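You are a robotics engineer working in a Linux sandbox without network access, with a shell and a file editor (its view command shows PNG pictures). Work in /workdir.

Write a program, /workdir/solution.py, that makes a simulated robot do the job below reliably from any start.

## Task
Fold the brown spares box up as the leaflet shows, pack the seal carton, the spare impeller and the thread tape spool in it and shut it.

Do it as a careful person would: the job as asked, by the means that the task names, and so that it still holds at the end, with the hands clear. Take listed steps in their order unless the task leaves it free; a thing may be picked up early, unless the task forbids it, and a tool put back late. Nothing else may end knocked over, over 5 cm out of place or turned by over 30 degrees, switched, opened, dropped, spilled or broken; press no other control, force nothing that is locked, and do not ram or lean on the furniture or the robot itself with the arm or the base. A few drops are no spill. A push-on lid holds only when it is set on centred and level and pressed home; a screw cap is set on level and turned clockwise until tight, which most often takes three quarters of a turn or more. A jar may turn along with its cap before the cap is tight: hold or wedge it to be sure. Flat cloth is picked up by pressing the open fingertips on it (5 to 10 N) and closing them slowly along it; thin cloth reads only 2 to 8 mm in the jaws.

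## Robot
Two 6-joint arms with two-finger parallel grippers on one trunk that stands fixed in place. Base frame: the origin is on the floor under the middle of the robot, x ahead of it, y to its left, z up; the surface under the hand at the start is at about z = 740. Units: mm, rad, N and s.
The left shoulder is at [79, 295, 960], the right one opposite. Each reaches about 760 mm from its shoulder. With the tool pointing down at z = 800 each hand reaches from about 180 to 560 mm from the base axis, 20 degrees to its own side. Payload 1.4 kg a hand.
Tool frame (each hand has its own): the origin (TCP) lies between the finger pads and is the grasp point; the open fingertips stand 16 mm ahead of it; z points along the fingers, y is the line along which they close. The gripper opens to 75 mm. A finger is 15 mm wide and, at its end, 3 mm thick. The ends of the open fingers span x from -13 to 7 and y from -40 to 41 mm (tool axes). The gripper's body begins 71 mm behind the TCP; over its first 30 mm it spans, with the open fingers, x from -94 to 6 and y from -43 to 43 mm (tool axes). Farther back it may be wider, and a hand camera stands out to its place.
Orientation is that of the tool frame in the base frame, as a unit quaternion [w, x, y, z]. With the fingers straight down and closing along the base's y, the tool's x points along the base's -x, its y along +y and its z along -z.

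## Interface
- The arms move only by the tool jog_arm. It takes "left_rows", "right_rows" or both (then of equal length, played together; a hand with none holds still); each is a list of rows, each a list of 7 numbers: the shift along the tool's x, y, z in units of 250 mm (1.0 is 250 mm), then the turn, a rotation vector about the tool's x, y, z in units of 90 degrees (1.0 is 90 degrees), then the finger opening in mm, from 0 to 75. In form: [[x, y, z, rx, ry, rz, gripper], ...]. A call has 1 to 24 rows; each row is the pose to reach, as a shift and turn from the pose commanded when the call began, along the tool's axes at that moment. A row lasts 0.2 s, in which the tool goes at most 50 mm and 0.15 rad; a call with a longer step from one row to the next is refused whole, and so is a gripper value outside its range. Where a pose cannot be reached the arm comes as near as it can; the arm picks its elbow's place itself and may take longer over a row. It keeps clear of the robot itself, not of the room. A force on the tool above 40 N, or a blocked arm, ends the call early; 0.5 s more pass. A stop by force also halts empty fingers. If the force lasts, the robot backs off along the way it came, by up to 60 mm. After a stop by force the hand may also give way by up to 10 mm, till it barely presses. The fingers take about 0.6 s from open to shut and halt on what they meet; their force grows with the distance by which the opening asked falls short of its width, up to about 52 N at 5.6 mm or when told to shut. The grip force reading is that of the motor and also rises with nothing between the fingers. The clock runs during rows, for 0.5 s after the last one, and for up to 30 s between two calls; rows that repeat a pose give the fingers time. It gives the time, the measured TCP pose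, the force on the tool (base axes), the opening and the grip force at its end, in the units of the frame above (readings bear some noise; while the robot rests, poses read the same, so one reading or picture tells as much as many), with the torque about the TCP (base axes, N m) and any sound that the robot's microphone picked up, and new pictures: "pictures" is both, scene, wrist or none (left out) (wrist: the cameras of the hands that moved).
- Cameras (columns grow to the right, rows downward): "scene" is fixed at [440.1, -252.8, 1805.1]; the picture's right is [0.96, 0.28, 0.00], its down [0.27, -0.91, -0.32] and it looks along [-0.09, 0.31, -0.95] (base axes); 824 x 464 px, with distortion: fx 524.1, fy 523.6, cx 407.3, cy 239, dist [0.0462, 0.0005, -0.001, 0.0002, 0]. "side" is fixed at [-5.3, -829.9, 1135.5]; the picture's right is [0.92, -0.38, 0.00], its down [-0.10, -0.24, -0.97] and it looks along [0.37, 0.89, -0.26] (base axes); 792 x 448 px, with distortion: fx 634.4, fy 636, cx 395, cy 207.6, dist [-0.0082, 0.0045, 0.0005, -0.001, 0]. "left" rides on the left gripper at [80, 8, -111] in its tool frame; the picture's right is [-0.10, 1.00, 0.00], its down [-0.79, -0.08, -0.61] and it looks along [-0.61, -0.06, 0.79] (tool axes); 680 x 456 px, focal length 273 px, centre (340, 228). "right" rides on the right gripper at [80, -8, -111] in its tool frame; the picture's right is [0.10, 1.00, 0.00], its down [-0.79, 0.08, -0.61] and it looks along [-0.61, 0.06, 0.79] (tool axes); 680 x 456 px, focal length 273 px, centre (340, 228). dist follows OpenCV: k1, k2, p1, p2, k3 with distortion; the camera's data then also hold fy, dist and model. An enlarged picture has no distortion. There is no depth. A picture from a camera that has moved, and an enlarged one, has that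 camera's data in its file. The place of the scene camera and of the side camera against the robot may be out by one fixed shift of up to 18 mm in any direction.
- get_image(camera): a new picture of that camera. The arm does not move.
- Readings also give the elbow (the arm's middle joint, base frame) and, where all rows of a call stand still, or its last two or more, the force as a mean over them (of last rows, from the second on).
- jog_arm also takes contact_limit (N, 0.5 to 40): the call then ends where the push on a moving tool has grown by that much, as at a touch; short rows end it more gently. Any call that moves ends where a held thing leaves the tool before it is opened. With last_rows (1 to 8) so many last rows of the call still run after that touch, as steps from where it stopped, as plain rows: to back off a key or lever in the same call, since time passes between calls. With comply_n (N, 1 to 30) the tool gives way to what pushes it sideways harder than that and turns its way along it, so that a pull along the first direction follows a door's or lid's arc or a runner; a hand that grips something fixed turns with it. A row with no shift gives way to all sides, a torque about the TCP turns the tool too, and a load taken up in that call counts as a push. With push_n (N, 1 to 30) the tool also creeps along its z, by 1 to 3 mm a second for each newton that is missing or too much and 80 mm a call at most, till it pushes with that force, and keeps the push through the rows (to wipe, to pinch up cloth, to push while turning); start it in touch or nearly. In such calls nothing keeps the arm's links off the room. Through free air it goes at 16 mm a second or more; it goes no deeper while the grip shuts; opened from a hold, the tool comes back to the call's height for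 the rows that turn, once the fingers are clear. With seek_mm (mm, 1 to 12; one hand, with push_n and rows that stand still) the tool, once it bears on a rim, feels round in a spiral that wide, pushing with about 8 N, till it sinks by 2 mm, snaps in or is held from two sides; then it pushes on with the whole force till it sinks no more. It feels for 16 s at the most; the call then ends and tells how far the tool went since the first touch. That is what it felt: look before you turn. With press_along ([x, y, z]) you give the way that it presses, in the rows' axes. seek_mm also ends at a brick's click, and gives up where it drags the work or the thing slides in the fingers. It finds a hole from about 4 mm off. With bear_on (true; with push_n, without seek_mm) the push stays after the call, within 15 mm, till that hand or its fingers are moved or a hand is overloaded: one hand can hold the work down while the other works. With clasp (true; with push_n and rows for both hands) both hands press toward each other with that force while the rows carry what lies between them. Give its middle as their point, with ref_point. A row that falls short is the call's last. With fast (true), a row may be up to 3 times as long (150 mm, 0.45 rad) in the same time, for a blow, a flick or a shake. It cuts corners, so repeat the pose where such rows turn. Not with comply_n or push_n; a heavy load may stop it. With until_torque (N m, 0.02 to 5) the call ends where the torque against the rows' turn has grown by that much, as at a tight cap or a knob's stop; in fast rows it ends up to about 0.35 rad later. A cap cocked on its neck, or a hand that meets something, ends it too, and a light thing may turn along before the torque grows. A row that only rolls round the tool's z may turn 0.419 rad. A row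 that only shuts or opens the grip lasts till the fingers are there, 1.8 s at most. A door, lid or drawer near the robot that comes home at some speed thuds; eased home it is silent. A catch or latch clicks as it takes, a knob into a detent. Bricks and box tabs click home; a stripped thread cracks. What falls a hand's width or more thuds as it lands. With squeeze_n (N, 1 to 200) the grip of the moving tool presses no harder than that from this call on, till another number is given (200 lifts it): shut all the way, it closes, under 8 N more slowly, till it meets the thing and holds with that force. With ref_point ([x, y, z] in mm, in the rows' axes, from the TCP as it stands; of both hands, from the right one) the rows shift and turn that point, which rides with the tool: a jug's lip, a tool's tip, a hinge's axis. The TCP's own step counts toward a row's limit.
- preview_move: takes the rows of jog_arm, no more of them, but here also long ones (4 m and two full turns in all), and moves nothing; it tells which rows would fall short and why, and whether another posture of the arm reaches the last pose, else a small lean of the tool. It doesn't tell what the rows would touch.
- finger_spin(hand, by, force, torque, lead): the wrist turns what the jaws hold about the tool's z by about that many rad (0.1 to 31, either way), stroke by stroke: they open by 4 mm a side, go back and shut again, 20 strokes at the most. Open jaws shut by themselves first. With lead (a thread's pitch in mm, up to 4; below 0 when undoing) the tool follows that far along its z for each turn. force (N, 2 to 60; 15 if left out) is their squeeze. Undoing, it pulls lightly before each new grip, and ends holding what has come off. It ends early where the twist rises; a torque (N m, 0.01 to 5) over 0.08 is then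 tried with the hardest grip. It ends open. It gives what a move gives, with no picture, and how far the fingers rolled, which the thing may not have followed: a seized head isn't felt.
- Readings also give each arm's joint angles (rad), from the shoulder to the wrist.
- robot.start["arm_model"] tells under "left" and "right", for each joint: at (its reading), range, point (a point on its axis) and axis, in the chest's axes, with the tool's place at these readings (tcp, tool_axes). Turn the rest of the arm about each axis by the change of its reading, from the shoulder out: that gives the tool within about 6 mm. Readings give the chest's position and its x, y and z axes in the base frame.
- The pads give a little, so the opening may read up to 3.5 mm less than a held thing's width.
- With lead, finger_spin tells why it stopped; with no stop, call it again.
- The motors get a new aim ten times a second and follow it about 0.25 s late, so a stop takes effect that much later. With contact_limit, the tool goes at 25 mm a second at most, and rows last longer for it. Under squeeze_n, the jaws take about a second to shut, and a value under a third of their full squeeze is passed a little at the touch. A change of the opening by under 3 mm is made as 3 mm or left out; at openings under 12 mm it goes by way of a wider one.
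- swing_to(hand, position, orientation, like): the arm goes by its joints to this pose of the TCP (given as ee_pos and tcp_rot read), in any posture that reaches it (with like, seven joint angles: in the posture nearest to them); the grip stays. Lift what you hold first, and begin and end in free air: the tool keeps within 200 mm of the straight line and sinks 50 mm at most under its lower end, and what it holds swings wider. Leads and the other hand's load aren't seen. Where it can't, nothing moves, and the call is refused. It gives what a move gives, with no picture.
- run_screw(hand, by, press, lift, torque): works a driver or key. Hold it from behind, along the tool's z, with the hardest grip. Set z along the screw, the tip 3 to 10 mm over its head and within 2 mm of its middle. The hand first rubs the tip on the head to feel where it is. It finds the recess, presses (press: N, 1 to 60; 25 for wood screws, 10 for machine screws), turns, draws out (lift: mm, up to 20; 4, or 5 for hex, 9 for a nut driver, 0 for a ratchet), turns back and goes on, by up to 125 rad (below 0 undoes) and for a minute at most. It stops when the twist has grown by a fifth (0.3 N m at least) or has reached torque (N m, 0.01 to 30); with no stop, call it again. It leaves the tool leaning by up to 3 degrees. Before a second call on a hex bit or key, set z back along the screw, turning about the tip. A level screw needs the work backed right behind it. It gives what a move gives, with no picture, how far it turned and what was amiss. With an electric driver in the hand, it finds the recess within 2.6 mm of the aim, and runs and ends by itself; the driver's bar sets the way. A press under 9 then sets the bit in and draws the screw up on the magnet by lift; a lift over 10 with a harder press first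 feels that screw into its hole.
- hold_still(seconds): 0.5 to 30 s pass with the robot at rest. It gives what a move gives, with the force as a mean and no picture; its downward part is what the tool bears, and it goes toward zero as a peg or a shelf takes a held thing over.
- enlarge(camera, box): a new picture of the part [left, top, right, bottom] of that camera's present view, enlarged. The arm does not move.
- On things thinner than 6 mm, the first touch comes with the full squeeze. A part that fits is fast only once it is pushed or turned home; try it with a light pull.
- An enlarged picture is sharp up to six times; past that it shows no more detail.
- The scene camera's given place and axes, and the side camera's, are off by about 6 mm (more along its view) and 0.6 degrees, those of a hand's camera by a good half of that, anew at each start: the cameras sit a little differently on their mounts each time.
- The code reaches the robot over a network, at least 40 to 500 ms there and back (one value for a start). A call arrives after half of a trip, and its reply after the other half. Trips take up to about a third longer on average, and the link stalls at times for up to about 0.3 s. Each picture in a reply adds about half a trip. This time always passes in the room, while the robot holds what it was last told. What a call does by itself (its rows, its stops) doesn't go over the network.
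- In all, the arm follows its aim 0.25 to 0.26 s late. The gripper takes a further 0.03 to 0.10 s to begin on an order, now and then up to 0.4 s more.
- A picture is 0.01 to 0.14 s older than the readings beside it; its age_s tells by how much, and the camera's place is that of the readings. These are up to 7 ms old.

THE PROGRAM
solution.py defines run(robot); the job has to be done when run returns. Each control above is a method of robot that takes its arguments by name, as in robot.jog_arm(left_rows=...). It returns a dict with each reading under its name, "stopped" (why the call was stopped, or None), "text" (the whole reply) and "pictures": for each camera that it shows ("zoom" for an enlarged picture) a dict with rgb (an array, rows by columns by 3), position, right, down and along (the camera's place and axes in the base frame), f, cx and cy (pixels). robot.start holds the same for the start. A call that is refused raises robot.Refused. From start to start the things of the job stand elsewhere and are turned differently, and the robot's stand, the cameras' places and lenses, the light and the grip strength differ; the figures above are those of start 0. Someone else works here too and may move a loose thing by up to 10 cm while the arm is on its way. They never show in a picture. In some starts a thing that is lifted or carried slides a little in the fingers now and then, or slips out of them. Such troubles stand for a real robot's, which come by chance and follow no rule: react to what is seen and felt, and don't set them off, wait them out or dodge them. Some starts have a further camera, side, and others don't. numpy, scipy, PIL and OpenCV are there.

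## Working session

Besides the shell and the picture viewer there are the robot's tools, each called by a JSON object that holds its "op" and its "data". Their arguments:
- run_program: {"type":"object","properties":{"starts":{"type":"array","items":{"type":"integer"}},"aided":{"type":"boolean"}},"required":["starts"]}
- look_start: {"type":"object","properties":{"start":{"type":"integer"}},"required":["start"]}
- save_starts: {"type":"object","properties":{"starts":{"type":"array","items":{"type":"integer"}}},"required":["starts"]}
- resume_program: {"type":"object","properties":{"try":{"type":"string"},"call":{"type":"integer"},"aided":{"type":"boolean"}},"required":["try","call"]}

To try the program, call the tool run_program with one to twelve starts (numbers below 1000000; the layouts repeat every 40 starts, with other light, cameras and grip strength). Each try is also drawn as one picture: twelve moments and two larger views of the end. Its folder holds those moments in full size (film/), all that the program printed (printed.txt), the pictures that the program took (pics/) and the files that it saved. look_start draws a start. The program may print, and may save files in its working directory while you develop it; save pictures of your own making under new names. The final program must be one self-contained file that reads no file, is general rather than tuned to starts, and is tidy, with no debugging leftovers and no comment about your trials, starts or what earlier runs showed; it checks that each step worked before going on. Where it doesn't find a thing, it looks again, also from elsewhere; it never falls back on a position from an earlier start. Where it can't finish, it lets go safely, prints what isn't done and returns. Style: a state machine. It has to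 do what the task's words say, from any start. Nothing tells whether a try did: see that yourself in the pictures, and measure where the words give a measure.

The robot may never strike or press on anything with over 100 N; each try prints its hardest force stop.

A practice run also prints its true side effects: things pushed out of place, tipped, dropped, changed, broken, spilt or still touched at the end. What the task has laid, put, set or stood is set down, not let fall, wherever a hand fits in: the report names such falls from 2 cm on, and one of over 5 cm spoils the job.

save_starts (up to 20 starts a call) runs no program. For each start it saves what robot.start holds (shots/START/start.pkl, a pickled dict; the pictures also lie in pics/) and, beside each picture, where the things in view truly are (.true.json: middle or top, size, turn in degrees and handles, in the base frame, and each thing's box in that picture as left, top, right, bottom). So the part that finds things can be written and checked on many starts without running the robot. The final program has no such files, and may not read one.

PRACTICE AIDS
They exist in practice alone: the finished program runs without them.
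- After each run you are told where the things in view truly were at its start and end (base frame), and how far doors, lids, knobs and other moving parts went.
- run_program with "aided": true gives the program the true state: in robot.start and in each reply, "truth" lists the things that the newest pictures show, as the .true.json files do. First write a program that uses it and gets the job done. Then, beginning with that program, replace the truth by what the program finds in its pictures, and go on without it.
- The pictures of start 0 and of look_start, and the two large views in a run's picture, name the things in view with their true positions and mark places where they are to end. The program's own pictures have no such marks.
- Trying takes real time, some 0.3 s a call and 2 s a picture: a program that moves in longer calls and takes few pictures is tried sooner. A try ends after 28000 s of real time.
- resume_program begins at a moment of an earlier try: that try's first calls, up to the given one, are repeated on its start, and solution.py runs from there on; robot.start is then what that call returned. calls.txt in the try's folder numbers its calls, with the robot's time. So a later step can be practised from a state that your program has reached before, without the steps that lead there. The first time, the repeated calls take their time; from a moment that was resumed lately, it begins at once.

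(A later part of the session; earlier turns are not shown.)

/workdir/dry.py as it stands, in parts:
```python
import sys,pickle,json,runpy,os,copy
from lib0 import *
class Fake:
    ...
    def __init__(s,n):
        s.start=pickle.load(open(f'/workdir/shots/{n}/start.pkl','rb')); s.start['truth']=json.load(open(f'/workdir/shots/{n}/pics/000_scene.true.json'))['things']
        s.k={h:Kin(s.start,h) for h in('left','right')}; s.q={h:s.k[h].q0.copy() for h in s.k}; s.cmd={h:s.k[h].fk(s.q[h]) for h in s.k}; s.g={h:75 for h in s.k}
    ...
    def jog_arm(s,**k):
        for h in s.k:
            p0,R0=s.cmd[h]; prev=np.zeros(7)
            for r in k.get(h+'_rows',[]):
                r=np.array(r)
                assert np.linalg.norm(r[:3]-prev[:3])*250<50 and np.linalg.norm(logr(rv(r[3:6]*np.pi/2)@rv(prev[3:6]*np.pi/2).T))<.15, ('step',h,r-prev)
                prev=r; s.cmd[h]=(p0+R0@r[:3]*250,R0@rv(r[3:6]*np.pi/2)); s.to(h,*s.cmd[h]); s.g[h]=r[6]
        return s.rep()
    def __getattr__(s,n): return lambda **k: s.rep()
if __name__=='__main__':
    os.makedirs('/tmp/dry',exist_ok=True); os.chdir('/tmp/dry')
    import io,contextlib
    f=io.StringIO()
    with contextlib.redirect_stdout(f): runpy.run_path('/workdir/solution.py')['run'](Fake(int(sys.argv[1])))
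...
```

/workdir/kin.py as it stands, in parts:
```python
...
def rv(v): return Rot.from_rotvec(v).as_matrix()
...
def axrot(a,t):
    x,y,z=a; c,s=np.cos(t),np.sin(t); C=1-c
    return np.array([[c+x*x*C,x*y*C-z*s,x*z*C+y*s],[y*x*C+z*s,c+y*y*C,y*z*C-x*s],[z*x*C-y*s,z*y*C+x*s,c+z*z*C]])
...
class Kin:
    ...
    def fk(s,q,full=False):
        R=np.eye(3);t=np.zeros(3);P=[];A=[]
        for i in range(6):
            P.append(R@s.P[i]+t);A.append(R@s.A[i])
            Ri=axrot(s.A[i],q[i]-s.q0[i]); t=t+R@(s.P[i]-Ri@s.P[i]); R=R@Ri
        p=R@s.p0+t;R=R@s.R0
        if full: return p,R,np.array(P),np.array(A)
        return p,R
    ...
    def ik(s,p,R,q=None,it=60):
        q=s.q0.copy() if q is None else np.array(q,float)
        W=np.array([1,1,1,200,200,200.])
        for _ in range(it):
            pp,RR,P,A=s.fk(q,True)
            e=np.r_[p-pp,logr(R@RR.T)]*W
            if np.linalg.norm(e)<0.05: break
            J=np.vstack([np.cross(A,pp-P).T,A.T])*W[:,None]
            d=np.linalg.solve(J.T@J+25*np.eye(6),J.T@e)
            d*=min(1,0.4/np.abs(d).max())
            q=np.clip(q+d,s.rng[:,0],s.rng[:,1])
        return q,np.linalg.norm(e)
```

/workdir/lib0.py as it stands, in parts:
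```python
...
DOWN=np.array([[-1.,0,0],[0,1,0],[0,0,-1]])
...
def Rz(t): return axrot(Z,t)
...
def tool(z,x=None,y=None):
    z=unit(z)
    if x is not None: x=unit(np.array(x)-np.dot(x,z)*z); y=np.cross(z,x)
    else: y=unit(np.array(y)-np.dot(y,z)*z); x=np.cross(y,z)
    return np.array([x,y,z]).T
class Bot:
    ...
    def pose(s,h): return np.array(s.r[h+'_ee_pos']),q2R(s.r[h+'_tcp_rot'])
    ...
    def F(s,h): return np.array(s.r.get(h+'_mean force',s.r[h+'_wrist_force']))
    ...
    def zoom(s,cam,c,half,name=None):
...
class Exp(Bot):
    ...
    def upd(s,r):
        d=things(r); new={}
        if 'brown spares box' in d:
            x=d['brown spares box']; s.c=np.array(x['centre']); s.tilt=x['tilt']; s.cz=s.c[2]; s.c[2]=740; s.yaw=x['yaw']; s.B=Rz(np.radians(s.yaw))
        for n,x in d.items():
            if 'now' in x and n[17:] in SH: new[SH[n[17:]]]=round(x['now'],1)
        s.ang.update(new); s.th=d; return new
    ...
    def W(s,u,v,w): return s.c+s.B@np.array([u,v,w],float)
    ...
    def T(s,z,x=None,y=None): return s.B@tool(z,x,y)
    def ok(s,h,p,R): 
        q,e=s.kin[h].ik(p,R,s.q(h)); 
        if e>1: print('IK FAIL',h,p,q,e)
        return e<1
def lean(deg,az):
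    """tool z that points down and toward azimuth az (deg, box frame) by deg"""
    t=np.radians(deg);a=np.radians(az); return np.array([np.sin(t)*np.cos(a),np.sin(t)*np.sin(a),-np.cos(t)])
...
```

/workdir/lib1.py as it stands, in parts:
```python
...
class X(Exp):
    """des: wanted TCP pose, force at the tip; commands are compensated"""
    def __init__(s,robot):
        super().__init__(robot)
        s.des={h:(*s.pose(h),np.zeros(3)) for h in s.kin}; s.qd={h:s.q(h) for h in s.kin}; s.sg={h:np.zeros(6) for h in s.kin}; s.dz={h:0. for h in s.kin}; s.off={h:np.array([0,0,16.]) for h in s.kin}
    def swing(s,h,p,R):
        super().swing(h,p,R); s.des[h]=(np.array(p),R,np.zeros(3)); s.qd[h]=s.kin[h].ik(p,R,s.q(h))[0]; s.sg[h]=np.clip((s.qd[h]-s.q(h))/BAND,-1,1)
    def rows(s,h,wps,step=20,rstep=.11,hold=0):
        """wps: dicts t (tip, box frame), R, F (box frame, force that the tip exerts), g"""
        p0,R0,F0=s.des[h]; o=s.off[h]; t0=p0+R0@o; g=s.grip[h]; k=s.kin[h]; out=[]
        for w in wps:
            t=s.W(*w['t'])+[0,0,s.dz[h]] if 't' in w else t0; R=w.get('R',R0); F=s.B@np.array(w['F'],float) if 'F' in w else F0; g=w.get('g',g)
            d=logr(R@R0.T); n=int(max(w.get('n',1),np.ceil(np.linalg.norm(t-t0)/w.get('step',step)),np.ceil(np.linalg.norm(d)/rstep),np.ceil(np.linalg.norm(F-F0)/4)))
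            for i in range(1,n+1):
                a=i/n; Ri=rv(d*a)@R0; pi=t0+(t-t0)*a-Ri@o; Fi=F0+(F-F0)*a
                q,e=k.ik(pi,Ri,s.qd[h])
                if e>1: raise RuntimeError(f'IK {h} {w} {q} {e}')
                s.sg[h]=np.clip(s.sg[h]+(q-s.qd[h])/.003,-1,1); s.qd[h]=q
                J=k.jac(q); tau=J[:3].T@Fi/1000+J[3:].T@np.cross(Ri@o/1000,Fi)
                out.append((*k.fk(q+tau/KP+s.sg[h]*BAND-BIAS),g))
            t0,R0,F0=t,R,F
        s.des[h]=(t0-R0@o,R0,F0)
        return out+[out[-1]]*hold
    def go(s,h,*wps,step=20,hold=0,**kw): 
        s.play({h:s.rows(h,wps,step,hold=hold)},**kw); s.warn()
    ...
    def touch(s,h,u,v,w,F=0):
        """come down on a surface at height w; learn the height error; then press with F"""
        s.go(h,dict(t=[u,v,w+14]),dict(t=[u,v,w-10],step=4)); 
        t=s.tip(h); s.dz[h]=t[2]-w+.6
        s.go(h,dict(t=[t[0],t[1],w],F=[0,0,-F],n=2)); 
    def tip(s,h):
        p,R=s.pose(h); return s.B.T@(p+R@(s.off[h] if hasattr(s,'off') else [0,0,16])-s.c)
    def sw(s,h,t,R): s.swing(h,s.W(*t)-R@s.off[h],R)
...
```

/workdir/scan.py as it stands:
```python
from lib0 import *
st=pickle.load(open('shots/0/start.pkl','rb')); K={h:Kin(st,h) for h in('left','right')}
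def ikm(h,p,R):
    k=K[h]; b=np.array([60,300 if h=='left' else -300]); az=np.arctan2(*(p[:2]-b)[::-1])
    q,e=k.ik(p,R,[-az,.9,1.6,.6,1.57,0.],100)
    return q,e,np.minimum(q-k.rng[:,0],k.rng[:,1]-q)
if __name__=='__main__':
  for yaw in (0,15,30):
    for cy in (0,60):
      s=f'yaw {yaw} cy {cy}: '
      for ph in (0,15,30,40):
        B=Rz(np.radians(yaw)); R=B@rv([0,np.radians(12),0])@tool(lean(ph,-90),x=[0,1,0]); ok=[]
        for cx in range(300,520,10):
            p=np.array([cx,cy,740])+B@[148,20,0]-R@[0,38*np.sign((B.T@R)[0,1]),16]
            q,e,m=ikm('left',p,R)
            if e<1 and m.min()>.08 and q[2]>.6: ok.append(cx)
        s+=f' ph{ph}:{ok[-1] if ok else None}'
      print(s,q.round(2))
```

```bash
cd /workdir
python3 - <<'E'
s=open('/workdir/lib1.py').read()
s=s.replace("""        p0,R0,F0=s.des[h]; o=s.off[h]; t0=p0+R0@o; g=s.grip[h]; k=s.kin[h]; out=[]""","""        p0,R0,F0=s.des[h]; g=s.grip[h]; o=s.o(h,s.gg.get(h,g)); t0=p0+R0@o; k=s.kin[h]; out=[]""")
s=s.replace("""g=w.get('g',g)
""","""g0=g; g=w.get('g',g); gg0=s.gg.get(h,g0); gg=w.get('gg',g if 'g' in w else gg0); s.gg[h]=gg
""")
s=s.replace("a=i/n; Ri=","a=i/n; o=s.o(h,gg0+(gg-gg0)*a); Ri=")
s=s.replace("+s.sg[h]*BAND-BIAS),g))","+s.sg[h]*BAND-BIAS),g0+(g-g0)*a if s.fin.get(h) else g))")
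s=s.replace("""    def __init__(s,robot):
        super().__init__(robot)""","""    def o(s,h,g): return s.off[h]+[0,s.fin.get(h,0)*(g/2+1),0]
    def __init__(s,robot):
        s.fin={}; s.gg={}
        super().__init__(robot)""")
s=s.replace("(s.off[h] if hasattr(s,'off') else [0,0,16])","(s.o(h,s.r[h+'_finger_gap']) if hasattr(s,'off') else [0,0,16])")
open('/workdir/lib1.py','w').write(s)
E
cat > solution.py <<'E'
import sys; sys.path.insert(0,'/workdir')
from lib1 import *
def run(robot):
    b=X(robot); V=0; L='left'; ph=25 if b.c[1]<200 else 0
    def RR(a): return b.B@rv([0,-np.radians(a),0])@tool(lean(ph,-90),x=[0,1,0])
    def M(): return (b.B.T@(b.r['left_moment']-np.cross(16*b.pose(L)[1][:,2]/1000,b.F(L))))[1]
    def rep(t,pic=False):
        b.rep(f"{t} gap {b.r['left_finger_gap']} {b.r['left_gripper_force']}",hs=[L])
        if pic: b.zoom('side',b.W(90,0,30),80,f'e{b.n:02d}_side'); b.n+=1
    b.sw(L,[110,V,80],RR(0)); a=-4; s=np.sign(-(b.B.T@RR(0))[0,1]); D=16
    b.go(L,dict(t=[110,V,25],R=RR(a),g=75,n=4))
    b.touch(L,110,V,2,D)
    for i in range(14):
        if M()>-.3: break
        a+=.6; b.go(L,dict(R=RR(a),t=[110,V,2]),hold=1)
    for g in (69,65,61): b.go(L,dict(g=g,n=2))
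    b.go(L,dict(g=45,gg=58,n=3),squeeze_n=8); b.fin[L]=s; rep('pinch')
    b.go(L,dict(R=RR(a+15),n=4),dict(R=RR(a+55),F=[0,0,-10])); rep('55',1)
    b.grip[L]=55; b.go(L,dict(g=75,n=3),dict(R=RR(a+3)),squeeze_n=200); rep('back',1)
    b.go(L,dict(g=40,gg=50,n=4),squeeze_n=8); rep('close',1)
    b.go(L,dict(R=RR(a+28),g=0,gg=30)); rep('28',1)
    gap=b.r['left_finger_gap']
    if gap>15:
        b.go(L,dict(R=RR(a+45),gg=gap)); rep('45',1)
        b.grip[L]=gap; b.go(L,dict(g=75,n=3),dict(R=RR(a+3)),squeeze_n=200); rep('back')
        b.go(L,dict(g=0,n=8),squeeze_n=8); rep('close')
    for t in (10,20,28,35,42):
        b.go(L,dict(R=RR(a+t),g=0,n=4),squeeze_n=8); rep(f'tilt {t}',t==28)
        b.go(L,dict(g=60,n=6),dict(R=RR(a+3)),squeeze_n=200); rep('   free')
    b.go(L,dict(F=[0,0,0]),dict(t=[70,V,90]),step=10); rep('off'); robot.hold_still(seconds=20); rep('later')
E
python3 dry.py 11; python3 dry.py 21
```

```text
dry ok []
dry ok []
```

{"op": "run_program", "data": {"starts": [11,21], "aided": true}}

```text
start 11: the program ran to its end; ended at 86 s after 63 calls; force stops 1, the hardest at 40 N; side effects: none; picture: runs/024_start11/film.png
truly, at the start (base frame, mm): brown spares box middle [313.0, 235.0, 741.0], turned -1.0 degrees; seal carton middle [301.0, -77.0, 752.0], turned -96.0 degrees; brown spares box inside top [313.0, 237.0, 743.0], turned -1.0 degrees; spare impeller middle [355.0, -182.0, 751.0], turned 112.0 degrees; thread tape spool middle [480.0, -58.0, 749.0], turned -35.0 degrees; brown spares box back wall middle [314.0, 330.0, 741.0], turned to -0.0 degrees (shut 90.0, open 0.0); brown spares box inner wall middle [311.0, 80.0, 741.0], turned to -0.0 degrees (shut 90.0, open 0.0); brown spares box left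 side middle [199.0, 236.0, 741.0], turned to -0.0 degrees (shut 90.0, open 0.0); brown spares box front wall middle [312.0, 141.0, 741.0], turned to -0.0 degrees (shut 90.0, open 0.0); brown spares box right side middle [427.0, 234.0, 741.0], turned to -0.0 degrees (shut 90.0, open 0.0); brown spares box left back ear middle [200.0, 329.0, 741.0], turned to 0.0 degrees (shut 90.0, open 0.0); brown spares box right back ear middle [428.0, 327.0, 741.0], turned to 0.0 degrees (shut 90.0, open 0.0); brown spares box wall top middle [312.0, 110.0, 741.0], turned to -0.0 degrees (shut 90.0, open 0.0); brown spares box left front ear middle [198.0, 144.0, 741.0], turned to -0.0 degrees (shut 90.0, open 0.0); brown spares box right front ear middle [426.0, 142.0, 741.0], turned to -0.0 degrees (shut 90.0, open 0.0); brown spares box lid middle [314.0, 419.0, 741.0], turned to -0.0 degrees (shut 90.0, open 0.0)
truly, at the end (base frame, mm): brown spares box middle [322.0, 243.0, 741.0], turned -7.0 degrees; seal carton middle [301.0, -77.0, 752.0], turned -96.0 degrees; brown spares box inside top [322.0, 245.0, 743.0], turned -7.0 degrees; spare impeller middle [355.0, -182.0, 751.0], turned 112.0 degrees; thread tape spool middle [480.0, -58.0, 749.0], turned -35.0 degrees; brown spares box right side middle [430.0, 231.0, 758.0], turned to 35.7 degrees (shut 90.0, open 0.0); brown spares box front wall middle [311.0, 150.0, 742.0], turned to 0.2 degrees (shut 90.0, open 0.0); brown spares box back wall middle [333.0, 337.0, 742.0], turned to 0.0 degrees (shut 90.0, open 0.0); brown spares box right front ear middle [419.0, 139.0, 758.0], turned to -0.0 degrees (shut 90.0, open 0.0); brown spares box right back ear middle [441.0, 323.0, 758.0], turned to 0.0 degrees (shut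 90.0, open 0.0); brown spares box wall top middle [307.0, 119.0, 742.0], turned to -0.0 degrees (shut 90.0, open 0.0); brown spares box left side middle [208.0, 256.0, 742.0], turned to 0.3 degrees (shut 90.0, open 0.0); brown spares box inner wall middle [304.0, 89.0, 742.0], turned to -0.0 degrees (shut 90.0, open 0.0); brown spares box left front ear middle [198.0, 164.0, 742.0], turned to 0.2 degrees (shut 90.0, open 0.0); brown spares box left back ear middle [219.0, 348.0, 742.0], turned to 0.1 degrees (shut 90.0, open 0.0); brown spares box lid middle [343.0, 425.0, 742.0], turned to -0.0 degrees (shut 90.0, open 0.0)
truly, parts that move: brown spares box back wall turns from 90 (shut) to 0 (open) degrees: -0 at the start, -0 to 0.1 on the way, 0 at the end; brown spares box inner wall turns from 90 (shut) to 0 (open) degrees: -0 at the start, -0 to -0 on the way, -0 at the end; brown spares box left side turns from 90 (shut) to 0 (open) degrees: -0 at the start, -0 to 0.3 on the way, 0.3 at the end; brown spares box front wall turns from 90 (shut) to 0 (open) degrees: -0 at the start, -0 to 0.2 on the way, 0.2 at the end; brown spares box right side turns from 90 (shut) to 0 (open) degrees: -0 at the start, -0 to 64 on the way, 35.7 at the end; brown spares box left back ear turns from 90 (shut) to 0 (open) degrees: 0 at the start, 0 to 0.1 on the way, 0.1 at the end; brown spares box right back ear turns from 90 (shut) to 0 (open) degrees: 0 at the start, 0 to 0.1 on the way, 0 at the end; brown spares box wall top turns from 90 (shut) to 0 (open) degrees: -0 at the start, -0 to -0 on the way, -0 at the end
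0  box [313. 235.] -1.0 tilt 0 {} | l tip[ -7.6  15.3 230.4] F[0.2 0.3 0.1] | r tip[  14.  -318.   197.3] F[-0.4 -0.4  0. ]
pinch gap 62.6 6.2 {'R': 0.6} [313. 235.] -1.0 |l [75.8 -4.2 -1.1] F[ 2.8 -0.  12.3]
55 gap 44.6 0.0 {'R': 14.0} [311. 236.] -1.0 |l [80.2 -3.8  6.5] F[-4.6 -2.7 14.2]
back gap 74.7 0.0 {'R': 14.0} [312. 236.] -1.0 |l [84.4 -3.5 -0.4] F[-1.4 -0.1  8.8]
close gap 53.9 4.0 {'R': 14.0} [314. 235.] -1.0 |l [84.6 -4.2  0.8] F[0.9 0.2 7. ]
28 gap 49.6 10.4 {'R': 41.5} [314. 236.] -1.0 |l [83.8 -6.1  5.7] F[ 3.3 -0.7  8. ]
45 gap 49.3 8.9 {'R': 56.4} [314. 236.] -1.0 |l [82.6 -4.9  7. ] F[-0.8 -0.7 13. ]
back gap 74.4 0.0 {'R': 23.4} [314. 236.] -1.0 |l [84.7 -3.9  0.4] F[-0.4  0.8  5.9]
close gap 50.5 5.5 {'R': 23.4} [301. 238.] -2.0 |l [83.5 -6.4  1.8] F[3.2 0.3 7.8]
tilt 10 gap 50.5 5.9 {'R': 29.9} [301. 238.] -2.0 |l [82.8 -6.8  2.2] F[ 2.8 -0.4  8.9]
   free gap 59.5 0.1 {'R': 21.5} [300. 238.] -2.0 |l [86.3 -4.1  0.5] F[-0.4 -0.6  8.3]
tilt 20 gap 50.5 10.3 {'R': 37.6} [302. 238.] -2.0 |l [83.  -7.1  3.3] F[ 2.1 -0.9 11.2]
   free gap 60.5 0.1 {'R': 19.6} [302. 239.] -3.0 |l [86.1 -3.7  0.5] F[-1.6 -0.5  8.6]
tilt 28 gap 50.5 17.8 {'R': 40.0} [303. 239.] -3.0 |l [83.3 -6.3  4.1] F[-0.7 -0.5 16.5]
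   free gap 60.1 0.0 {'R': 19.7} [302. 240.] -3.0 |l [86.3 -5.5  0.2] F[-0.9 -0.1  9.1]
tilt 35 gap 50.5 9.9 {'R': 50.6} [304. 240.] -3.0 |l [81.7 -5.4  3. ] F[-8.7 -3.6 26.9]
   free gap 59.5 0.1 {'R': 23.2} [307. 240.] -4.0 |l [84.6 -3.7  0.3] F[-0.8 -1.   7.6]
tilt 42 gap 50.5 6.2 {'R': 59.1} [308. 241.] -4.0 |l [80.8 -5.8  4. ] F[-5.9 -1.4 24.1]
STOP stopped in row 2 (left hand): the force on the tool passed its limit at 40 N (the readings are from after the stop); the commanded pose is now the measured one
  !! stopped in row 2 (left hand): the force on the tool passed its limit at 40 N (the readings are from after the stop); the commanded pose is now the measured one
   free gap 40.9 2.9 {'R': 63.8} [314. 241.] -4.0 |l [87.4 -5.8 18.7] F[0.2 0.2 1.7]
off gap 60.1 0.0 {'R': 35.7} [322. 243.] -7.0 |l [ 11.  -10.  103.8] F[ 1.3  0.3 -0.6]
later gap 60.1 0.0 {'R': 35.7} [322. 243.] -7.0 |l [ 11.  -10.  103.8] F[ 1.3  0.3 -0.6]

start 21: the program ran to its end; ended at 84 s after 59 calls; force stops 0; side effects: none; picture: runs/024_start21/film.png
truly, at the start (base frame, mm): brown spares box middle [356.0, 90.0, 741.0], turned -17.0 degrees; seal carton middle [531.0, -127.0, 752.0], turned 56.0 degrees; brown spares box inside top [357.0, 91.0, 743.0], turned -17.0 degrees; spare impeller middle [320.0, -154.0, 751.0], turned -41.0 degrees; thread tape spool middle [411.0, -160.0, 749.0], turned -79.0 degrees; brown spares box left side middle [247.0, 122.0, 741.0], turned to -0.0 degrees (shut 90.0, open 0.0); brown spares box back wall middle [383.0, 180.0, 741.0], turned to -0.0 degrees (shut 90.0, open 0.0); brown spares box left back ear middle [274.0, 211.0, 741.0], turned to 0.0 degrees (shut 90.0, open 0.0); brown spares box front wall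 middle [329.0, -1.0, 741.0], turned to -0.0 degrees (shut 90.0, open 0.0); brown spares box inner wall middle [312.0, -60.0, 741.0], turned to -0.0 degrees (shut 90.0, open 0.0); brown spares box left front ear middle [221.0, 33.0, 741.0], turned to -0.0 degrees (shut 90.0, open 0.0); brown spares box wall top middle [321.0, -30.0, 741.0], turned to -0.0 degrees (shut 90.0, open 0.0); brown spares box right side middle [466.0, 57.0, 741.0], turned to -0.0 degrees (shut 90.0, open 0.0); brown spares box lid middle [409.0, 265.0, 741.0], turned to -0.0 degrees (shut 90.0, open 0.0); brown spares box left lid wing middle [312.0, 297.0, 741.0], turned to 0.0 degrees (shut 90.0, open 0.0); brown spares box right front ear middle [439.0, -32.0, 741.0], turned to -0.0 degrees (shut 90.0, open 0.0)
truly, at the end (base frame, mm): brown spares box middle [353.0, 98.0, 742.0], turned -17.0 degrees; seal carton middle [531.0, -127.0, 752.0], turned 56.0 degrees; brown spares box inside top [353.0, 100.0, 743.0], turned -17.0 degrees; spare impeller middle [320.0, -154.0, 751.0], turned -41.0 degrees; thread tape spool middle [411.0, -160.0, 749.0], turned -79.0 degrees; brown spares box right side middle [462.0, 65.0, 744.0], turned to 4.4 degrees (shut 90.0, open 0.0); brown spares box right back ear middle [488.0, 154.0, 744.0], turned to 0.1 degrees (shut 90.0, open 0.0); brown spares box right front ear middle [435.0, -23.0, 744.0], turned to -0.0 degrees (shut 90.0, open 0.0); brown spares box back wall middle [380.0, 188.0, 742.0], turned to -0.0 degrees (shut 90.0, open 0.0); brown spares box front wall middle [326.0, 8.0, 742.0], turned to 0.0 degrees (shut 90.0, open 0.0); brown spares box wall top middle [317.0, -22.0, 742.0], turned to -0.0 degrees (shut 90.0, open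 0.0); brown spares box right lid wing middle [504.0, 247.0, 742.0], turned to 0.1 degrees (shut 90.0, open 0.0); brown spares box inner wall middle [308.0, -51.0, 742.0], turned to -0.0 degrees (shut 90.0, open 0.0); brown spares box lid middle [405.0, 274.0, 742.0], turned to -0.0 degrees (shut 90.0, open 0.0); brown spares box left side middle [243.0, 131.0, 742.0], turned to 0.0 degrees (shut 90.0, open 0.0); brown spares box left back ear middle [270.0, 219.0, 742.0], turned to 0.1 degrees (shut 90.0, open 0.0)
truly, parts that move: brown spares box left side turns from 90 (shut) to 0 (open) degrees: -0 at the start, -0 to -0 on the way, 0 at the end; brown spares box back wall turns from 90 (shut) to 0 (open) degrees: -0 at the start, -0 to 0.1 on the way, -0 at the end; brown spares box left back ear turns from 90 (shut) to 0 (open) degrees: 0 at the start, 0 to 0.1 on the way, 0.1 at the end; brown spares box front wall turns from 90 (shut) to 0 (open) degrees: -0 at the start, -0 to 0.3 on the way, 0 at the end; brown spares box inner wall turns from 90 (shut) to 0 (open) degrees: -0 at the start, -0 to -0 on the way, -0 at the end; brown spares box left front ear turns from 90 (shut) to 0 (open) degrees: -0 at the start, -0 to -0 on the way, -0 at the end; brown spares box wall top turns from 90 (shut) to 0 (open) degrees: -0 at the start, -0 to -0 on the way, -0 at the end; brown spares box right side turns from 90 (shut) to 0 (open) degrees: -0 at the start, -0 to 4.4 on the way, 4.4 at the end
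0  box [356.  90.] -17.0 tilt 0 {} | l tip[-51.2  18.2 196.1] F[0.3 0.4 0.2] | r tip[  74.2 -258.9  196.1] F[ 1.2 -0.1 -0.5]
pinch gap 57.8 6.0 {'R': 1.3} [356.  90.] -16.0 |l [81.3  0.7  3.9] F[ 1.6 -0.6 12.9]
55 gap 43.4 0.1 {'R': 3.5} [353.  91.] -16.0 |l [82.5  2.6  5.3] F[3.1 0.3 8.5]
back gap 74.5 0.0 {'R': 3.5} [353.  91.] -16.0 |l [87.9  2.6  4.6] F[-2.7 -0.1 10.7]
close gap 52.8 0.0 {'R': 3.5} [357.  91.] -16.0 |l [88.   0.2  5.5] F[1.2 0.3 8.5]
28 gap 32.2 0.0 {'R': 3.5} [358.  91.] -16.0 |l [84.2 -0.5  5.5] F[2.1 0.4 9.8]
45 gap 0.0 10.5 {'R': 3.7} [355.  93.] -16.0 |l [82.2  0.3  4.8] F[2.1 0.4 5.4]
back gap 74.8 0.0 {'R': 3.7} [355.  93.] -16.0 |l [87.4 -0.3  4.7] F[-1.4 -0.1  8.3]
close gap 16.6 0.0 {'R': 2.0} [352.  96.] -17.0 |l [86.9 -1.5  5.5] F[2.4 0.  7.7]
tilt 10 gap 0.0 18.0 {'R': 2.9} [355.  96.] -17.0 |l [86.3 -1.3  5.8] F[2.5 0.  8.2]
   free gap 60.2 0.0 {'R': 3.8} [349.  98.] -17.0 |l [87.3  0.4  4.7] F[-2.1  0.4  8.6]
tilt 20 gap 33.5 0.1 {'R': 3.8} [350.  98.] -17.0 |l [82.7 -2.2  5.4] F[3.5 0.3 7.5]
   free gap 59.6 0.1 {'R': 3.8} [350.  98.] -17.0 |l [86.7  0.6  4.6] F[-1.8  0.4  8.9]
tilt 28 gap 35.9 0.1 {'R': 3.8} [351.  97.] -17.0 |l [82.4 -1.6  5.3] F[ 1.6 -0.7 10.7]
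   free gap 60.0 0.1 {'R': 3.8} [351.  98.] -17.0 |l [87.3 -0.4  4.6] F[-0.9  0.1  8.9]
tilt 35 gap 25.6 0.1 {'R': 3.8} [351.  98.] -17.0 |l [83.  -1.8  4.6] F[1.5 0.5 9.9]
   free gap 59.8 0.2 {'R': 3.8} [351.  98.] -17.0 |l [88.  -2.2  4.7] F[-2.  -0.5  9.2]
tilt 42 gap 0.0 19.2 {'R': 3.8} [354.  98.] -16.0 |l [81.  -5.3  3.6] F[ 1.7 -0.   9.9]
   free gap 60.1 0.0 {'R': 3.7} [354.  98.] -16.0 |l [87.5 -4.7  4.6] F[-1.7 -0.3  8.4]
off gap 60.2 0.2 {'R': 4.4} [353.  98.] -17.0 |l [69.6  0.5 92.3] F[ 0.6 -0.3 -1.7]
later gap 60.2 0.2 {'R': 4.4} [353.  98.] -17.0 |l [69.6  0.5 92.3] F[ 0.6 -0.3 -1.7]
```

```bash
cd /workdir
cat > scan2.py <<'E'
from scan import *
for c in ((340,30),(400,30),(400,100),(440,100)):
 for yaw in (15,30,45):
  s=f'{c} yaw {yaw}: '
  for sd in (-1,1):
    for ph in (10,25,35):
        B=Rz(np.radians(yaw)); ok=[]
        for t in range(-5,70,5):
            R=B@rv([0,-sd*np.radians(t),0])@tool(lean(ph,-90),x=[0,1,0])
            p=np.array([*c,740])+B@[sd*72,0,0]-R@[0,-sd*34*np.sign((B.T@R)[0,1]),16]
            q,e,m=ikm('left',p,R)
            if e<1 and m.min()>.08 and q[2]>.5: ok.append(t)
        s+=f' s{sd} ph{ph}:{(ok[0],ok[-1]) if ok else None}'
  print(s)
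E
python3 scan2.py
```

```text
(340, 30) yaw 15:  s-1 ph10:(-5, 55) s-1 ph25:(-5, 65) s-1 ph35:(-5, 65) s1 ph10:(-5, 65) s1 ph25:(-5, 65) s1 ph35:(-5, 65)
(340, 30) yaw 30:  s-1 ph10:(-5, 65) s-1 ph25:(-5, 65) s-1 ph35:(-5, 65) s1 ph10:(-5, 65) s1 ph25:(-5, 65) s1 ph35:(-5, 65)
(340, 30) yaw 45:  s-1 ph10:(-5, 65) s-1 ph25:(-5, 65) s-1 ph35:(-5, 65) s1 ph10:(-5, 65) s1 ph25:(-5, 65) s1 ph35:(-5, 65)
(400, 30) yaw 15:  s-1 ph10:(-5, 45) s-1 ph25:(-5, 60) s-1 ph35:(-5, 65) s1 ph10:(-5, 65) s1 ph25:(-5, 65) s1 ph35:(-5, 65)
(400, 30) yaw 30:  s-1 ph10:(-5, 60) s-1 ph25:(-5, 65) s-1 ph35:(-5, 65) s1 ph10:(-5, 65) s1 ph25:(-5, 65) s1 ph35:(-5, 65)
(400, 30) yaw 45:  s-1 ph10:(-5, 65) s-1 ph25:(-5, 65) s-1 ph35:(-5, 65) s1 ph10:(-5, 65) s1 ph25:(-5, 65) s1 ph35:(-5, 65)
(400, 100) yaw 15:  s-1 ph10:(-5, 50) s-1 ph25:(-5, 60) s-1 ph35:(-5, 65) s1 ph10:(-5, 65) s1 ph25:(-5, 65) s1 ph35:(-5, 60)
(400, 100) yaw 30:  s-1 ph10:(-5, 55) s-1 ph25:(-5, 65) s-1 ph35:(-5, 65) s1 ph10:(-5, 65) s1 ph25:(-5, 65) s1 ph35:(-5, 65)
(400, 100) yaw 45:  s-1 ph10:(-5, 65) s-1 ph25:(-5, 65) s-1 ph35:(-5, 65) s1 ph10:(-5, 65) s1 ph25:(-5, 65) s1 ph35:(-5, 65)
(440, 100) yaw 15:  s-1 ph10:(-5, 40) s-1 ph25:(-5, 50) s-1 ph35:(-5, 60) s1 ph10:(-5, 65) s1 ph25:(-5, 65) s1 ph35:(-5, 65)
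(440, 100) yaw 30:  s-1 ph10:(-5, 50) s-1 ph25:(-5, 65) s-1 ph35:(-5, 65) s1 ph10:(-5, 65) s1 ph25:(-5, 65) s1 ph35:(-5, 65)
(440, 100) yaw 45:  s-1 ph10:(-5, 65) s-1 ph25:(-5, 65) s-1 ph35:(-5, 65) s1 ph10:(-5, 65) s1 ph25:(-5, 65) s1 ph35:(-5, 65)
```

```bash
cd /workdir && cat > lib2.py <<'E'
from lib1 import *
rad=np.radians
class Y(X):
    def M(s,h): return s.B.T@(s.r[h+'_moment']-np.cross(16*s.pose(h)[1][:,2]/1000,s.F(h)))
    def gap(s,h): return s.r[h+'_finger_gap']
    def pic(s,at=(0,0,30),half=130,cam='side'):
        s.zoom(cam,s.W(*at),half,f'e{s.n:02d}_{cam}'); s.n+=1
    def say(s,t,h=None,pic=None):
        n=s.upd(s.robot.get_image(camera='side')); n.update(s.upd(s.robot.get_image(camera='scene')))
        ch={k:v for k,v in n.items() if abs(v-s.__dict__.setdefault('said',{}).get(k,0))>.9}; s.said.update(ch)
        print(t,ch,s.c[:2],s.yaw,*(['tilt',s.tilt] if s.tilt else []),*([f"{s.tip(h)} F{s.B.T@s.F(h)} g{s.gap(h)}/{s.r[h+'_gripper_force']}"] if h else []))
        if pic: s.pic(*pic)
    def frame(s,P,out,cam,ph):
        """hinge point P, outward direction, direction of the camera side (along the hinge)"""
        P=np.array(P,float); out=np.array(out,float); cam=np.array(cam,float); ax=np.cross(out,Z)
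        R0=tool(-Z*np.cos(rad(ph))-cam*np.sin(rad(ph)),x=cam)
        return (lambda x,w: P+out*x+Z*w),(lambda t: s.B@rv(ax*rad(t))@R0),ax,-np.sign(R0[:,1]@out)
    def pinch1(s,h,P,out,cam,ph,W=55,top=55,a=-4,D=16):
        at,RR,ax,fs=s.frame(P,out,cam,ph)
        for k in range(3):
            s.fin[h]=0; s.dz[h]=0; x=W+7-37.5
            s.go(h,dict(t=at(x,25),R=RR(a),g=75,n=4),squeeze_n=200); t=at(x,2); s.touch(h,*t,D)
            for i in range(20):
                m=-s.M(h)@ax
                if m>-.3: break
                a+=.5; s.go(h,dict(R=RR(a),t=t),hold=1)
            if m>.1: a-=.5; s.go(h,dict(R=RR(a),t=t),hold=1)
            print('level',a,m,-s.M(h)@ax)
            for g in (W+14,W+10,W+6): s.go(h,dict(g=g,n=2))
            s.go(h,dict(g=W-8,gg=W+4,n=3),squeeze_n=8); s.fin[h]=fs; g=s.gap(h)
            s.go(h,dict(R=RR(a+15),gg=g,n=5)); s.say('15',h)
            if s.gap(h)>W-5.5:
                s.go(h,dict(R=RR(a+top),gg=s.gap(h)-1,F=[0,0,-12])); s.say('top',h)
                s.grip[h]=s.gap(h); s.go(h,dict(g=75,F=[0,0,-5],n=3),dict(R=RR(a+20),F=[0,0,0]),dict(t=at(-20,20),R=RR(a+8)),squeeze_n=200); s.say('free',h)
                return a
            s.go(h,dict(F=[0,0,0]),dict(t=at(-10,20))); a-=2
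    def pinch2(s,h,P,out,cam,ph,a,th0,goal=120,W=55):
        at,RR,ax,fs=s.frame(P,out,cam,ph); s.fin[h]=fs
        d=75-W*np.cos(rad(th0))-9; t0=3
        s.go(h,dict(t=at(-d,18),R=RR(a+t0),g=75),dict(t=at(-d,3),F=[0,0,-12],n=4)); s.say('set',h)
        E=lambda th: np.array([d-1+W*np.cos(rad(th))+1.5*np.sin(rad(th)),W*np.sin(rad(th))])
        hp=E(th0)@[-np.sin(rad(t0)),np.cos(rad(t0))]; wps=[]
        for th in np.linspace(th0,goal,12):
            e=E(th); t=min(42,np.degrees(np.arctan2(e[1],e[0])-np.arcsin(hp/np.hypot(*e)))); g=e@[np.cos(rad(t)),np.sin(rad(t))]
            wps.append(dict(R=RR(a+t),gg=g,g=g-np.interp(th,[70,100],[6,0]),n=2 if not wps else 1))
        s.go(h,*wps[:6],squeeze_n=7); s.say('mid',h)
        s.go(h,*wps[6:]); s.say('over',h,(at(0,30),80))
        s.go(h,dict(g=60,F=[0,0,0],n=3),dict(t=at(-d-10,30),R=RR(a+20)),dict(t=at(-d-10,80),R=RR(a)),squeeze_n=200); s.say('free',h); s.fin[h]=0
E
cat > solution.py <<'E'
import sys; sys.path.insert(0,'/workdir')
from lib2 import *
def run(robot):
    b=Y(robot); L='left'
    b.swing('right',[300,-380,950],DOWN)
    b.sw(L,[-110,0,90],b.frame([0,0,0],[-1,0,0],[0,1,0],25)[1](0))
    for s,n in ((-1,'L'),(1,'R')):
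        args=(L,[s*86.5,0,0],[s,0,0],[0,1,0],25)
        b.go(L,dict(t=[s*110,0,90],g=75))
        a=b.pinch1(*args)
        if a is None: return
        b.pinch2(*args,a,b.ang[n])
    b.pic()
E
sed -i 's/s.rng\[:,1\])$/s.rng[:,1])/' kin.py; python3 dry.py 13
```

```text
dry ok []
```

{"op": "run_program", "data": {"starts": [13], "aided": true}}

```text
start 13: the program crashed; ended at 67 s after 55 calls; force stops 0; side effects: none; picture: runs/025_start13/film.png
truly, at the start (base frame, mm): brown spares box middle [406.0, 45.0, 741.0], turned 13.0 degrees; seal carton middle [405.0, -351.0, 752.0], turned 149.0 degrees; brown spares box inside top [406.0, 47.0, 743.0], turned 13.0 degrees; spare impeller middle [544.0, -158.0, 751.0], turned 3.0 degrees; thread tape spool middle [392.0, -239.0, 749.0], turned 73.0 degrees; brown spares box left side middle [295.0, 19.0, 741.0], turned to -0.0 degrees (shut 90.0, open 0.0); brown spares box left back ear middle [274.0, 109.0, 741.0], turned to 0.0 degrees (shut 90.0, open 0.0); brown spares box left front ear middle [317.0, -71.0, 741.0], turned to -0.0 degrees (shut 90.0, open 0.0); brown spares box back wall middle [385.0, 137.0, 741.0], turned to -0.0 degrees (shut 90.0, open 0.0); brown spares box left lid wing middle [264.0, 203.0, 741.0], turned to 0.0 degrees (shut 90.0, open 0.0); brown spares box front wall middle [428.0, -47.0, 741.0], turned to -0.0 degrees (shut 90.0, open 0.0); brown spares box wall top middle [435.0, -77.0, 741.0], turned to -0.0 degrees (shut 90.0, open 0.0); brown spares box lid middle [364.0, 224.0, 741.0], turned to -0.0 degrees (shut 90.0, open 0.0); brown spares box inner wall middle [442.0, -106.0, 741.0], turned to -0.0 degrees (shut 90.0, open 0.0);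 brown spares box right side middle [517.0, 71.0, 741.0], turned to -0.0 degrees (shut 90.0, open 0.0); brown spares box right back ear middle [496.0, 161.0, 741.0], turned to 0.0 degrees (shut 90.0, open 0.0)
truly, at the end (base frame, mm): brown spares box middle [394.0, 38.0, 741.0], turned 16.0 degrees; seal carton middle [405.0, -351.0, 752.0], turned 149.0 degrees; brown spares box inside top [394.0, 40.0, 743.0], turned 16.0 degrees; spare impeller middle [544.0, -158.0, 751.0], turned 3.0 degrees; thread tape spool middle [392.0, -239.0, 749.0], turned 73.0 degrees; brown spares box right side middle [503.0, 68.0, 748.0], turned to 14.5 degrees (shut 90.0, open 0.0); brown spares box right back ear middle [478.0, 158.0, 748.0], turned to 0.1 degrees (shut 90.0, open 0.0); brown spares box right front ear middle [528.0, -21.0, 748.0], turned to -0.0 degrees (shut 90.0, open 0.0); brown spares box back wall middle [369.0, 129.0, 742.0], turned to 0.0 degrees (shut 90.0, open 0.0); brown spares box front wall middle [420.0, -53.0, 742.0], turned to 0.3 degrees (shut 90.0, open 0.0); brown spares box wall top middle [428.0, -82.0, 742.0], turned to -0.1 degrees (shut 90.0, open 0.0); brown spares box right lid wing middle [443.0, 245.0, 742.0], turned to 0.0 degrees (shut 90.0, open 0.0); brown spares box inner wall middle [436.0, -112.0, 742.0], turned to -0.0 degrees (shut 90.0, open 0.0); brown spares box lid middle [345.0, 215.0, 742.0], turned to -0.0 degrees (shut 90.0, open 0.0); brown spares box left side middle [285.0, 8.0, 747.0], turned to 12.3 degrees (shut 90.0, open 0.0); brown spares box left back ear middle [260.0, 97.0, 747.0], turned to 0.0 degrees (shut 90.0, open 0.0)
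truly, parts that move: brown spares box left side turns from 90 (shut) to 0 (open) degrees: -0 at the start, -0 to 15.3 on the way, 12.3 at the end; brown spares box left back ear turns from 90 (shut) to 0 (open) degrees: 0 at the start, 0 to 0.1 on the way, 0 at the end; brown spares box left front ear turns from 90 (shut) to 0 (open) degrees: -0 at the start, -0 to -0 on the way, -0 at the end; brown spares box back wall turns from 90 (shut) to 0 (open) degrees: -0 at the start, -0 to 0.2 on the way, 0 at the end; brown spares box left lid wing turns from 90 (shut) to 0 (open) degrees: 0 at the start, 0 to 0 on the way, 0 at the end; brown spares box front wall turns from 90 (shut) to 0 (open) degrees: -0 at the start, -0 to 0.6 on the way, 0.3 at the end; brown spares box wall top turns from 90 (shut) to 0 (open) degrees: -0 at the start, -0.1 to -0 on the way, -0.1 at the end; brown spares box lid turns from 90 (shut) to 0 (open) degrees: -0 at the start, -0.1 to -0 on the way, -0 at the end
0  box [406.  45.] 13.0 tilt 0 {} | l tip[-132.8   31.1  197.3] F[-1.  -0.1 -0.6] | r tip[-153.3 -317.8  224.6] F[-0.8 -0.2 -0.3]
level -2.5 -0.13949586283735352 -0.13949586283735352
15 {'L': 15.3} [402.  43.] 13.0 [-78.9   4.9   1.9] F[-2.2 -0.4 15.8] g56.6/9.2
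top {'L': 12.9} [403.  44.] 13.0 [-78.4   0.2   6.7] F[-2.1  1.4 12.1] g48.2/0.1
free {} [403.  44.] 13.0 [-66.8  -1.4  21.8] F[ 0.2 -0.8  0.6] g75.0/0.0
set {} [403.  44.] 13.0 [-84.3  15.    1.4] F[-3.3  2.3 19.6] g74.7/0.1
mid {} [402.  43.] 13.0 [-81.5  14.2   5.1] F[-2.8  2.6 13.6] g56.4/0.0
over {} [401.  43.] 13.0 [-80.7  14.    5.4] F[-1.  3. 14.] g20.8/0.2
free {} [403.  39.] 13.0 [-65.2   3.8  81.5] F[ 1.9 -1.4  0.8] g60.3/0.1
level -4.0 0.23660840031476205 -0.6048690037540275
15 {'R': 16.5} [402.  39.] 14.0 [87.1  0.2  0.2] F[ 2.8 -1.1 14.2] g52.8/8.1
STOP stopped in row 7 (left hand): the arm was blocked (hand on something outside); the commanded pose is now the measured one
  !! stopped in row 7 (left hand): the arm was blocked (hand on something outside); the commanded pose is now the measured one
top {'R': 14.5} [394.  38.] 16.0 [92.  -4.5  1.6] F[ 0.2 -0.9  0.1] g47.9/0.1
Traceback (most recent call last):
  File "solution.py", line 10, in run
    a=b.pinch1(*args)
  File "/workdir/lib2.py", line 34, in pinch1
    s.grip[h]=s.gap(h); s.go(h,dict(g=75,F=[0,0,-5],n=3),dict(R=RR(a+20),F=[0,0,0]),dict(t=at(-20,20),R=RR(a+8)),squeeze_n=200); s.say('free',h)
                        ~~~~^^^^^^^^^^^^^^^^^^^^^^^^^^^^^^^^^^^^^^^^^^^^^^^^^^^^^^^^^^^^^^^^^^^^^^^^^^^^^^^^^^^^^^^^^^^^^^^^^^^
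  File "/workdir/lib1.py", line 29, in go
    s.play({h:s.rows(h,wps,step,hold=hold)},**kw); s.warn()
    ~~~~~~^^^^^^^^^^^^^^^^^^^^^^^^^^^^^^^^^^^^^^^
  File "/workdir/lib0.py", line 33, in play
    s.r=s.robot.jog_arm(**args)
        ~~~~~~~~~~~~~~~^^^^^^^^
Refused: row 1 steps farther than a row can; nothing moved
```

```bash
cd /workdir
cat > boxm.py <<'E'
from lib0 import *
def mir(h): return h+[(-x,y) for x,y in h[::-1]]
def flip(p,a=-1,b=1): return [(a*x,b*y) for x,y in p]
EAR=[(89.5,63),(139,63),(139,103),(129,122),(89.5,122)]
WING=[(82,128),(92,130.5),(99,135),(110,147),(128,179),(128,218),(82,236)]
SIDE=[(86.5,-63),(141.3,-63),(141.3,63),(86.5,63)]
# name: parent, point on hinge, outward direction, outline
PAN={'base':(None,None,None,mir([(86.5,-66.5),(86.5,66.5)])),
'R':('base',(86.5,0),(1,0),SIDE),'L':('base',(-86.5,0),(-1,0),flip(SIDE)),
'RB':('R',(0,63),(0,1),EAR),'RF':('R',(0,-63),(0,-1),flip(EAR,1,-1)),'LB':('L',(0,63),(0,1),flip(EAR)),'LF':('L',(0,-63),(0,-1),flip(EAR,-1,-1)),
'F':('base',(0,-66.5),(0,-1),mir([(86.5,-66.5),(86.5,-121.5)])),'T':('F',(0,-121.5),(0,-1),mir([(84,-121.5),(82,-128.4)])),
'I':('T',(0,-128.4),(0,-1),mir([(82,-128.4),(79.5,-181),(66,-181),(66,-184),(29,-184),(29,-181)])),
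'B':('base',(0,66.5),(0,1),mir([(86,66.5),(86,121.6)])),'lid':('B',(0,121.6),(0,1),mir([(82,121.6),(82,244.7)])),
'flap':('lid',(0,244.7),(0,1),mir([(75.5,244.7),(64,290.6)])),'RW':('lid',(82,0),(1,0),WING),'LW':('lid',(-82,0),(-1,0),flip(WING))}
def poses(ang):
    T={}
    for n,(par,p,o,_) in PAN.items():
        if par is None: T[n]=(np.eye(3),np.zeros(3)); continue
        R=axrot(np.cross([*o,0],Z),np.radians(ang.get(n,0))); p=np.array([*p,1.5]); R0,t0=T[par]; T[n]=(R0@R,R0@(p-R@p)+t0)
    return T
def fill(poly,step=4):
    P=np.array(poly,'f4'); g=np.mgrid[P[:,0].min():P[:,0].max():step,P[:,1].min():P[:,1].max():step].reshape(2,-1).T
    g=g[[cv2.pointPolygonTest(P,tuple(map(float,x)),False)>=0 for x in g]]
    e=[a+(b-a)*t for a,b in zip(P,np.roll(P,-1,0)) for t in np.linspace(0,1,int(np.linalg.norm(b-a)/2)+2)]
    return np.vstack([g.reshape(-1,2),e])
FILL={n:fill(v[3]) for n,v in PAN.items()}
def cloud(ang): return {n:np.c_[FILL[n],np.full(len(FILL[n]),1.5)]@R.T+t for n,(R,t) in poses(ang).items()}
def boxpts(lo,hi,st=8):
    g=np.stack(np.meshgrid(*[np.linspace(a,b,int((b-a)/st)+2) for a,b in zip(lo,hi)]),-1).reshape(-1,3)
    return g[((g==lo)|(g==hi)).any(1)]
FP=fill([(6,16),(-5,16),(-47,-27),(-67,-39),(-95,-47),(-95,-54),(6,-54)],4)
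FT=np.interp(-FP[:,1],[-16,10,53],[2,7,23])
CYL=np.array([(-43+30*np.cos(a),30*np.sin(a),z) for a in np.linspace(0,6.28,20) for z in range(-150,-84,8)])
REST=np.vstack([CYL,boxpts([75,-22,-133],[103,22,-103]),boxpts([-20,-8,-128],[75,8,-114])])
def hand(g):
    f=[np.c_[FP[:,0],s*(g/2+k*FT),FP[:,1]] for s in(-1,1) for k in(0,1)]; w=max(42,g/2+24)
    return np.vstack(f+[boxpts([-95,-42,-85],[8,42,-54]),REST])
def sph(n=40):
    i=np.arange(n)+.5; z=1-2*i/n; a=i*2.39996; return np.c_[np.sqrt(1-z*z)*np.cos(a),np.sqrt(1-z*z)*np.sin(a),z]
SP=sph()
def armpts(k,q,g):
    p,R,P,A=k.fk(q,True); out=[hand(g)@R.T+p]
    for a,b,r in ((P[5],P[4],36),(P[4],P[3],38),(P[3],P[2],32)):
        out+=[a+(b-a)*t+r*SP for t in np.linspace(0,1,int(np.linalg.norm(b-a)/20)+2)]
    return np.vstack(out)
E
python3 - <<'E'
s=open('/workdir/dry.py').read()
s=s.replace("from lib0 import *","from boxm import *\nfrom scipy.spatial import cKDTree\nimport traceback")
s=s.replace("""s.g[h]=r[6]
        return s.rep()""","""s.g[h]=r[6]
        s.check(); return s.rep()
    def check(s):
        A={h:armpts(s.k[h],s.q[h],s.g[h]) for h in s.k}; d=cKDTree(A['left']).query(A['right'])[0].min(); a=np.vstack(list(A.values()))
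        sh=np.hypot(np.maximum(a[:,0]-150,0),np.maximum(abs(a[:,2]-842)-23,0)).min()
        if d<25 or sh<15:
            ln=[f.lineno for f in traceback.extract_stack() if f.filename.endswith(('solution.py','lib2.py'))]; print(f'close: hands {d:.0f} shelf {sh:.0f} line',ln,file=sys.stderr)""")
open('/workdir/dry.py','w').write(s)
E
cp runs/022_start13/solution.py /tmp/s22.py; cp solution.py /tmp/s25.py; cp /tmp/s22.py solution.py; python3 dry.py 13
```

```text
dry ok []close: hands 11 shelf 62 line [11]
close: hands 7 shelf 64 line [12]
close: hands 10 shelf 62 line [12]
close: hands 1 shelf 97 line [13]
close: hands 3 shelf 102 line [14]
close: hands 23 shelf 190 line [13]
close: hands 7 shelf 190 line [14]
```

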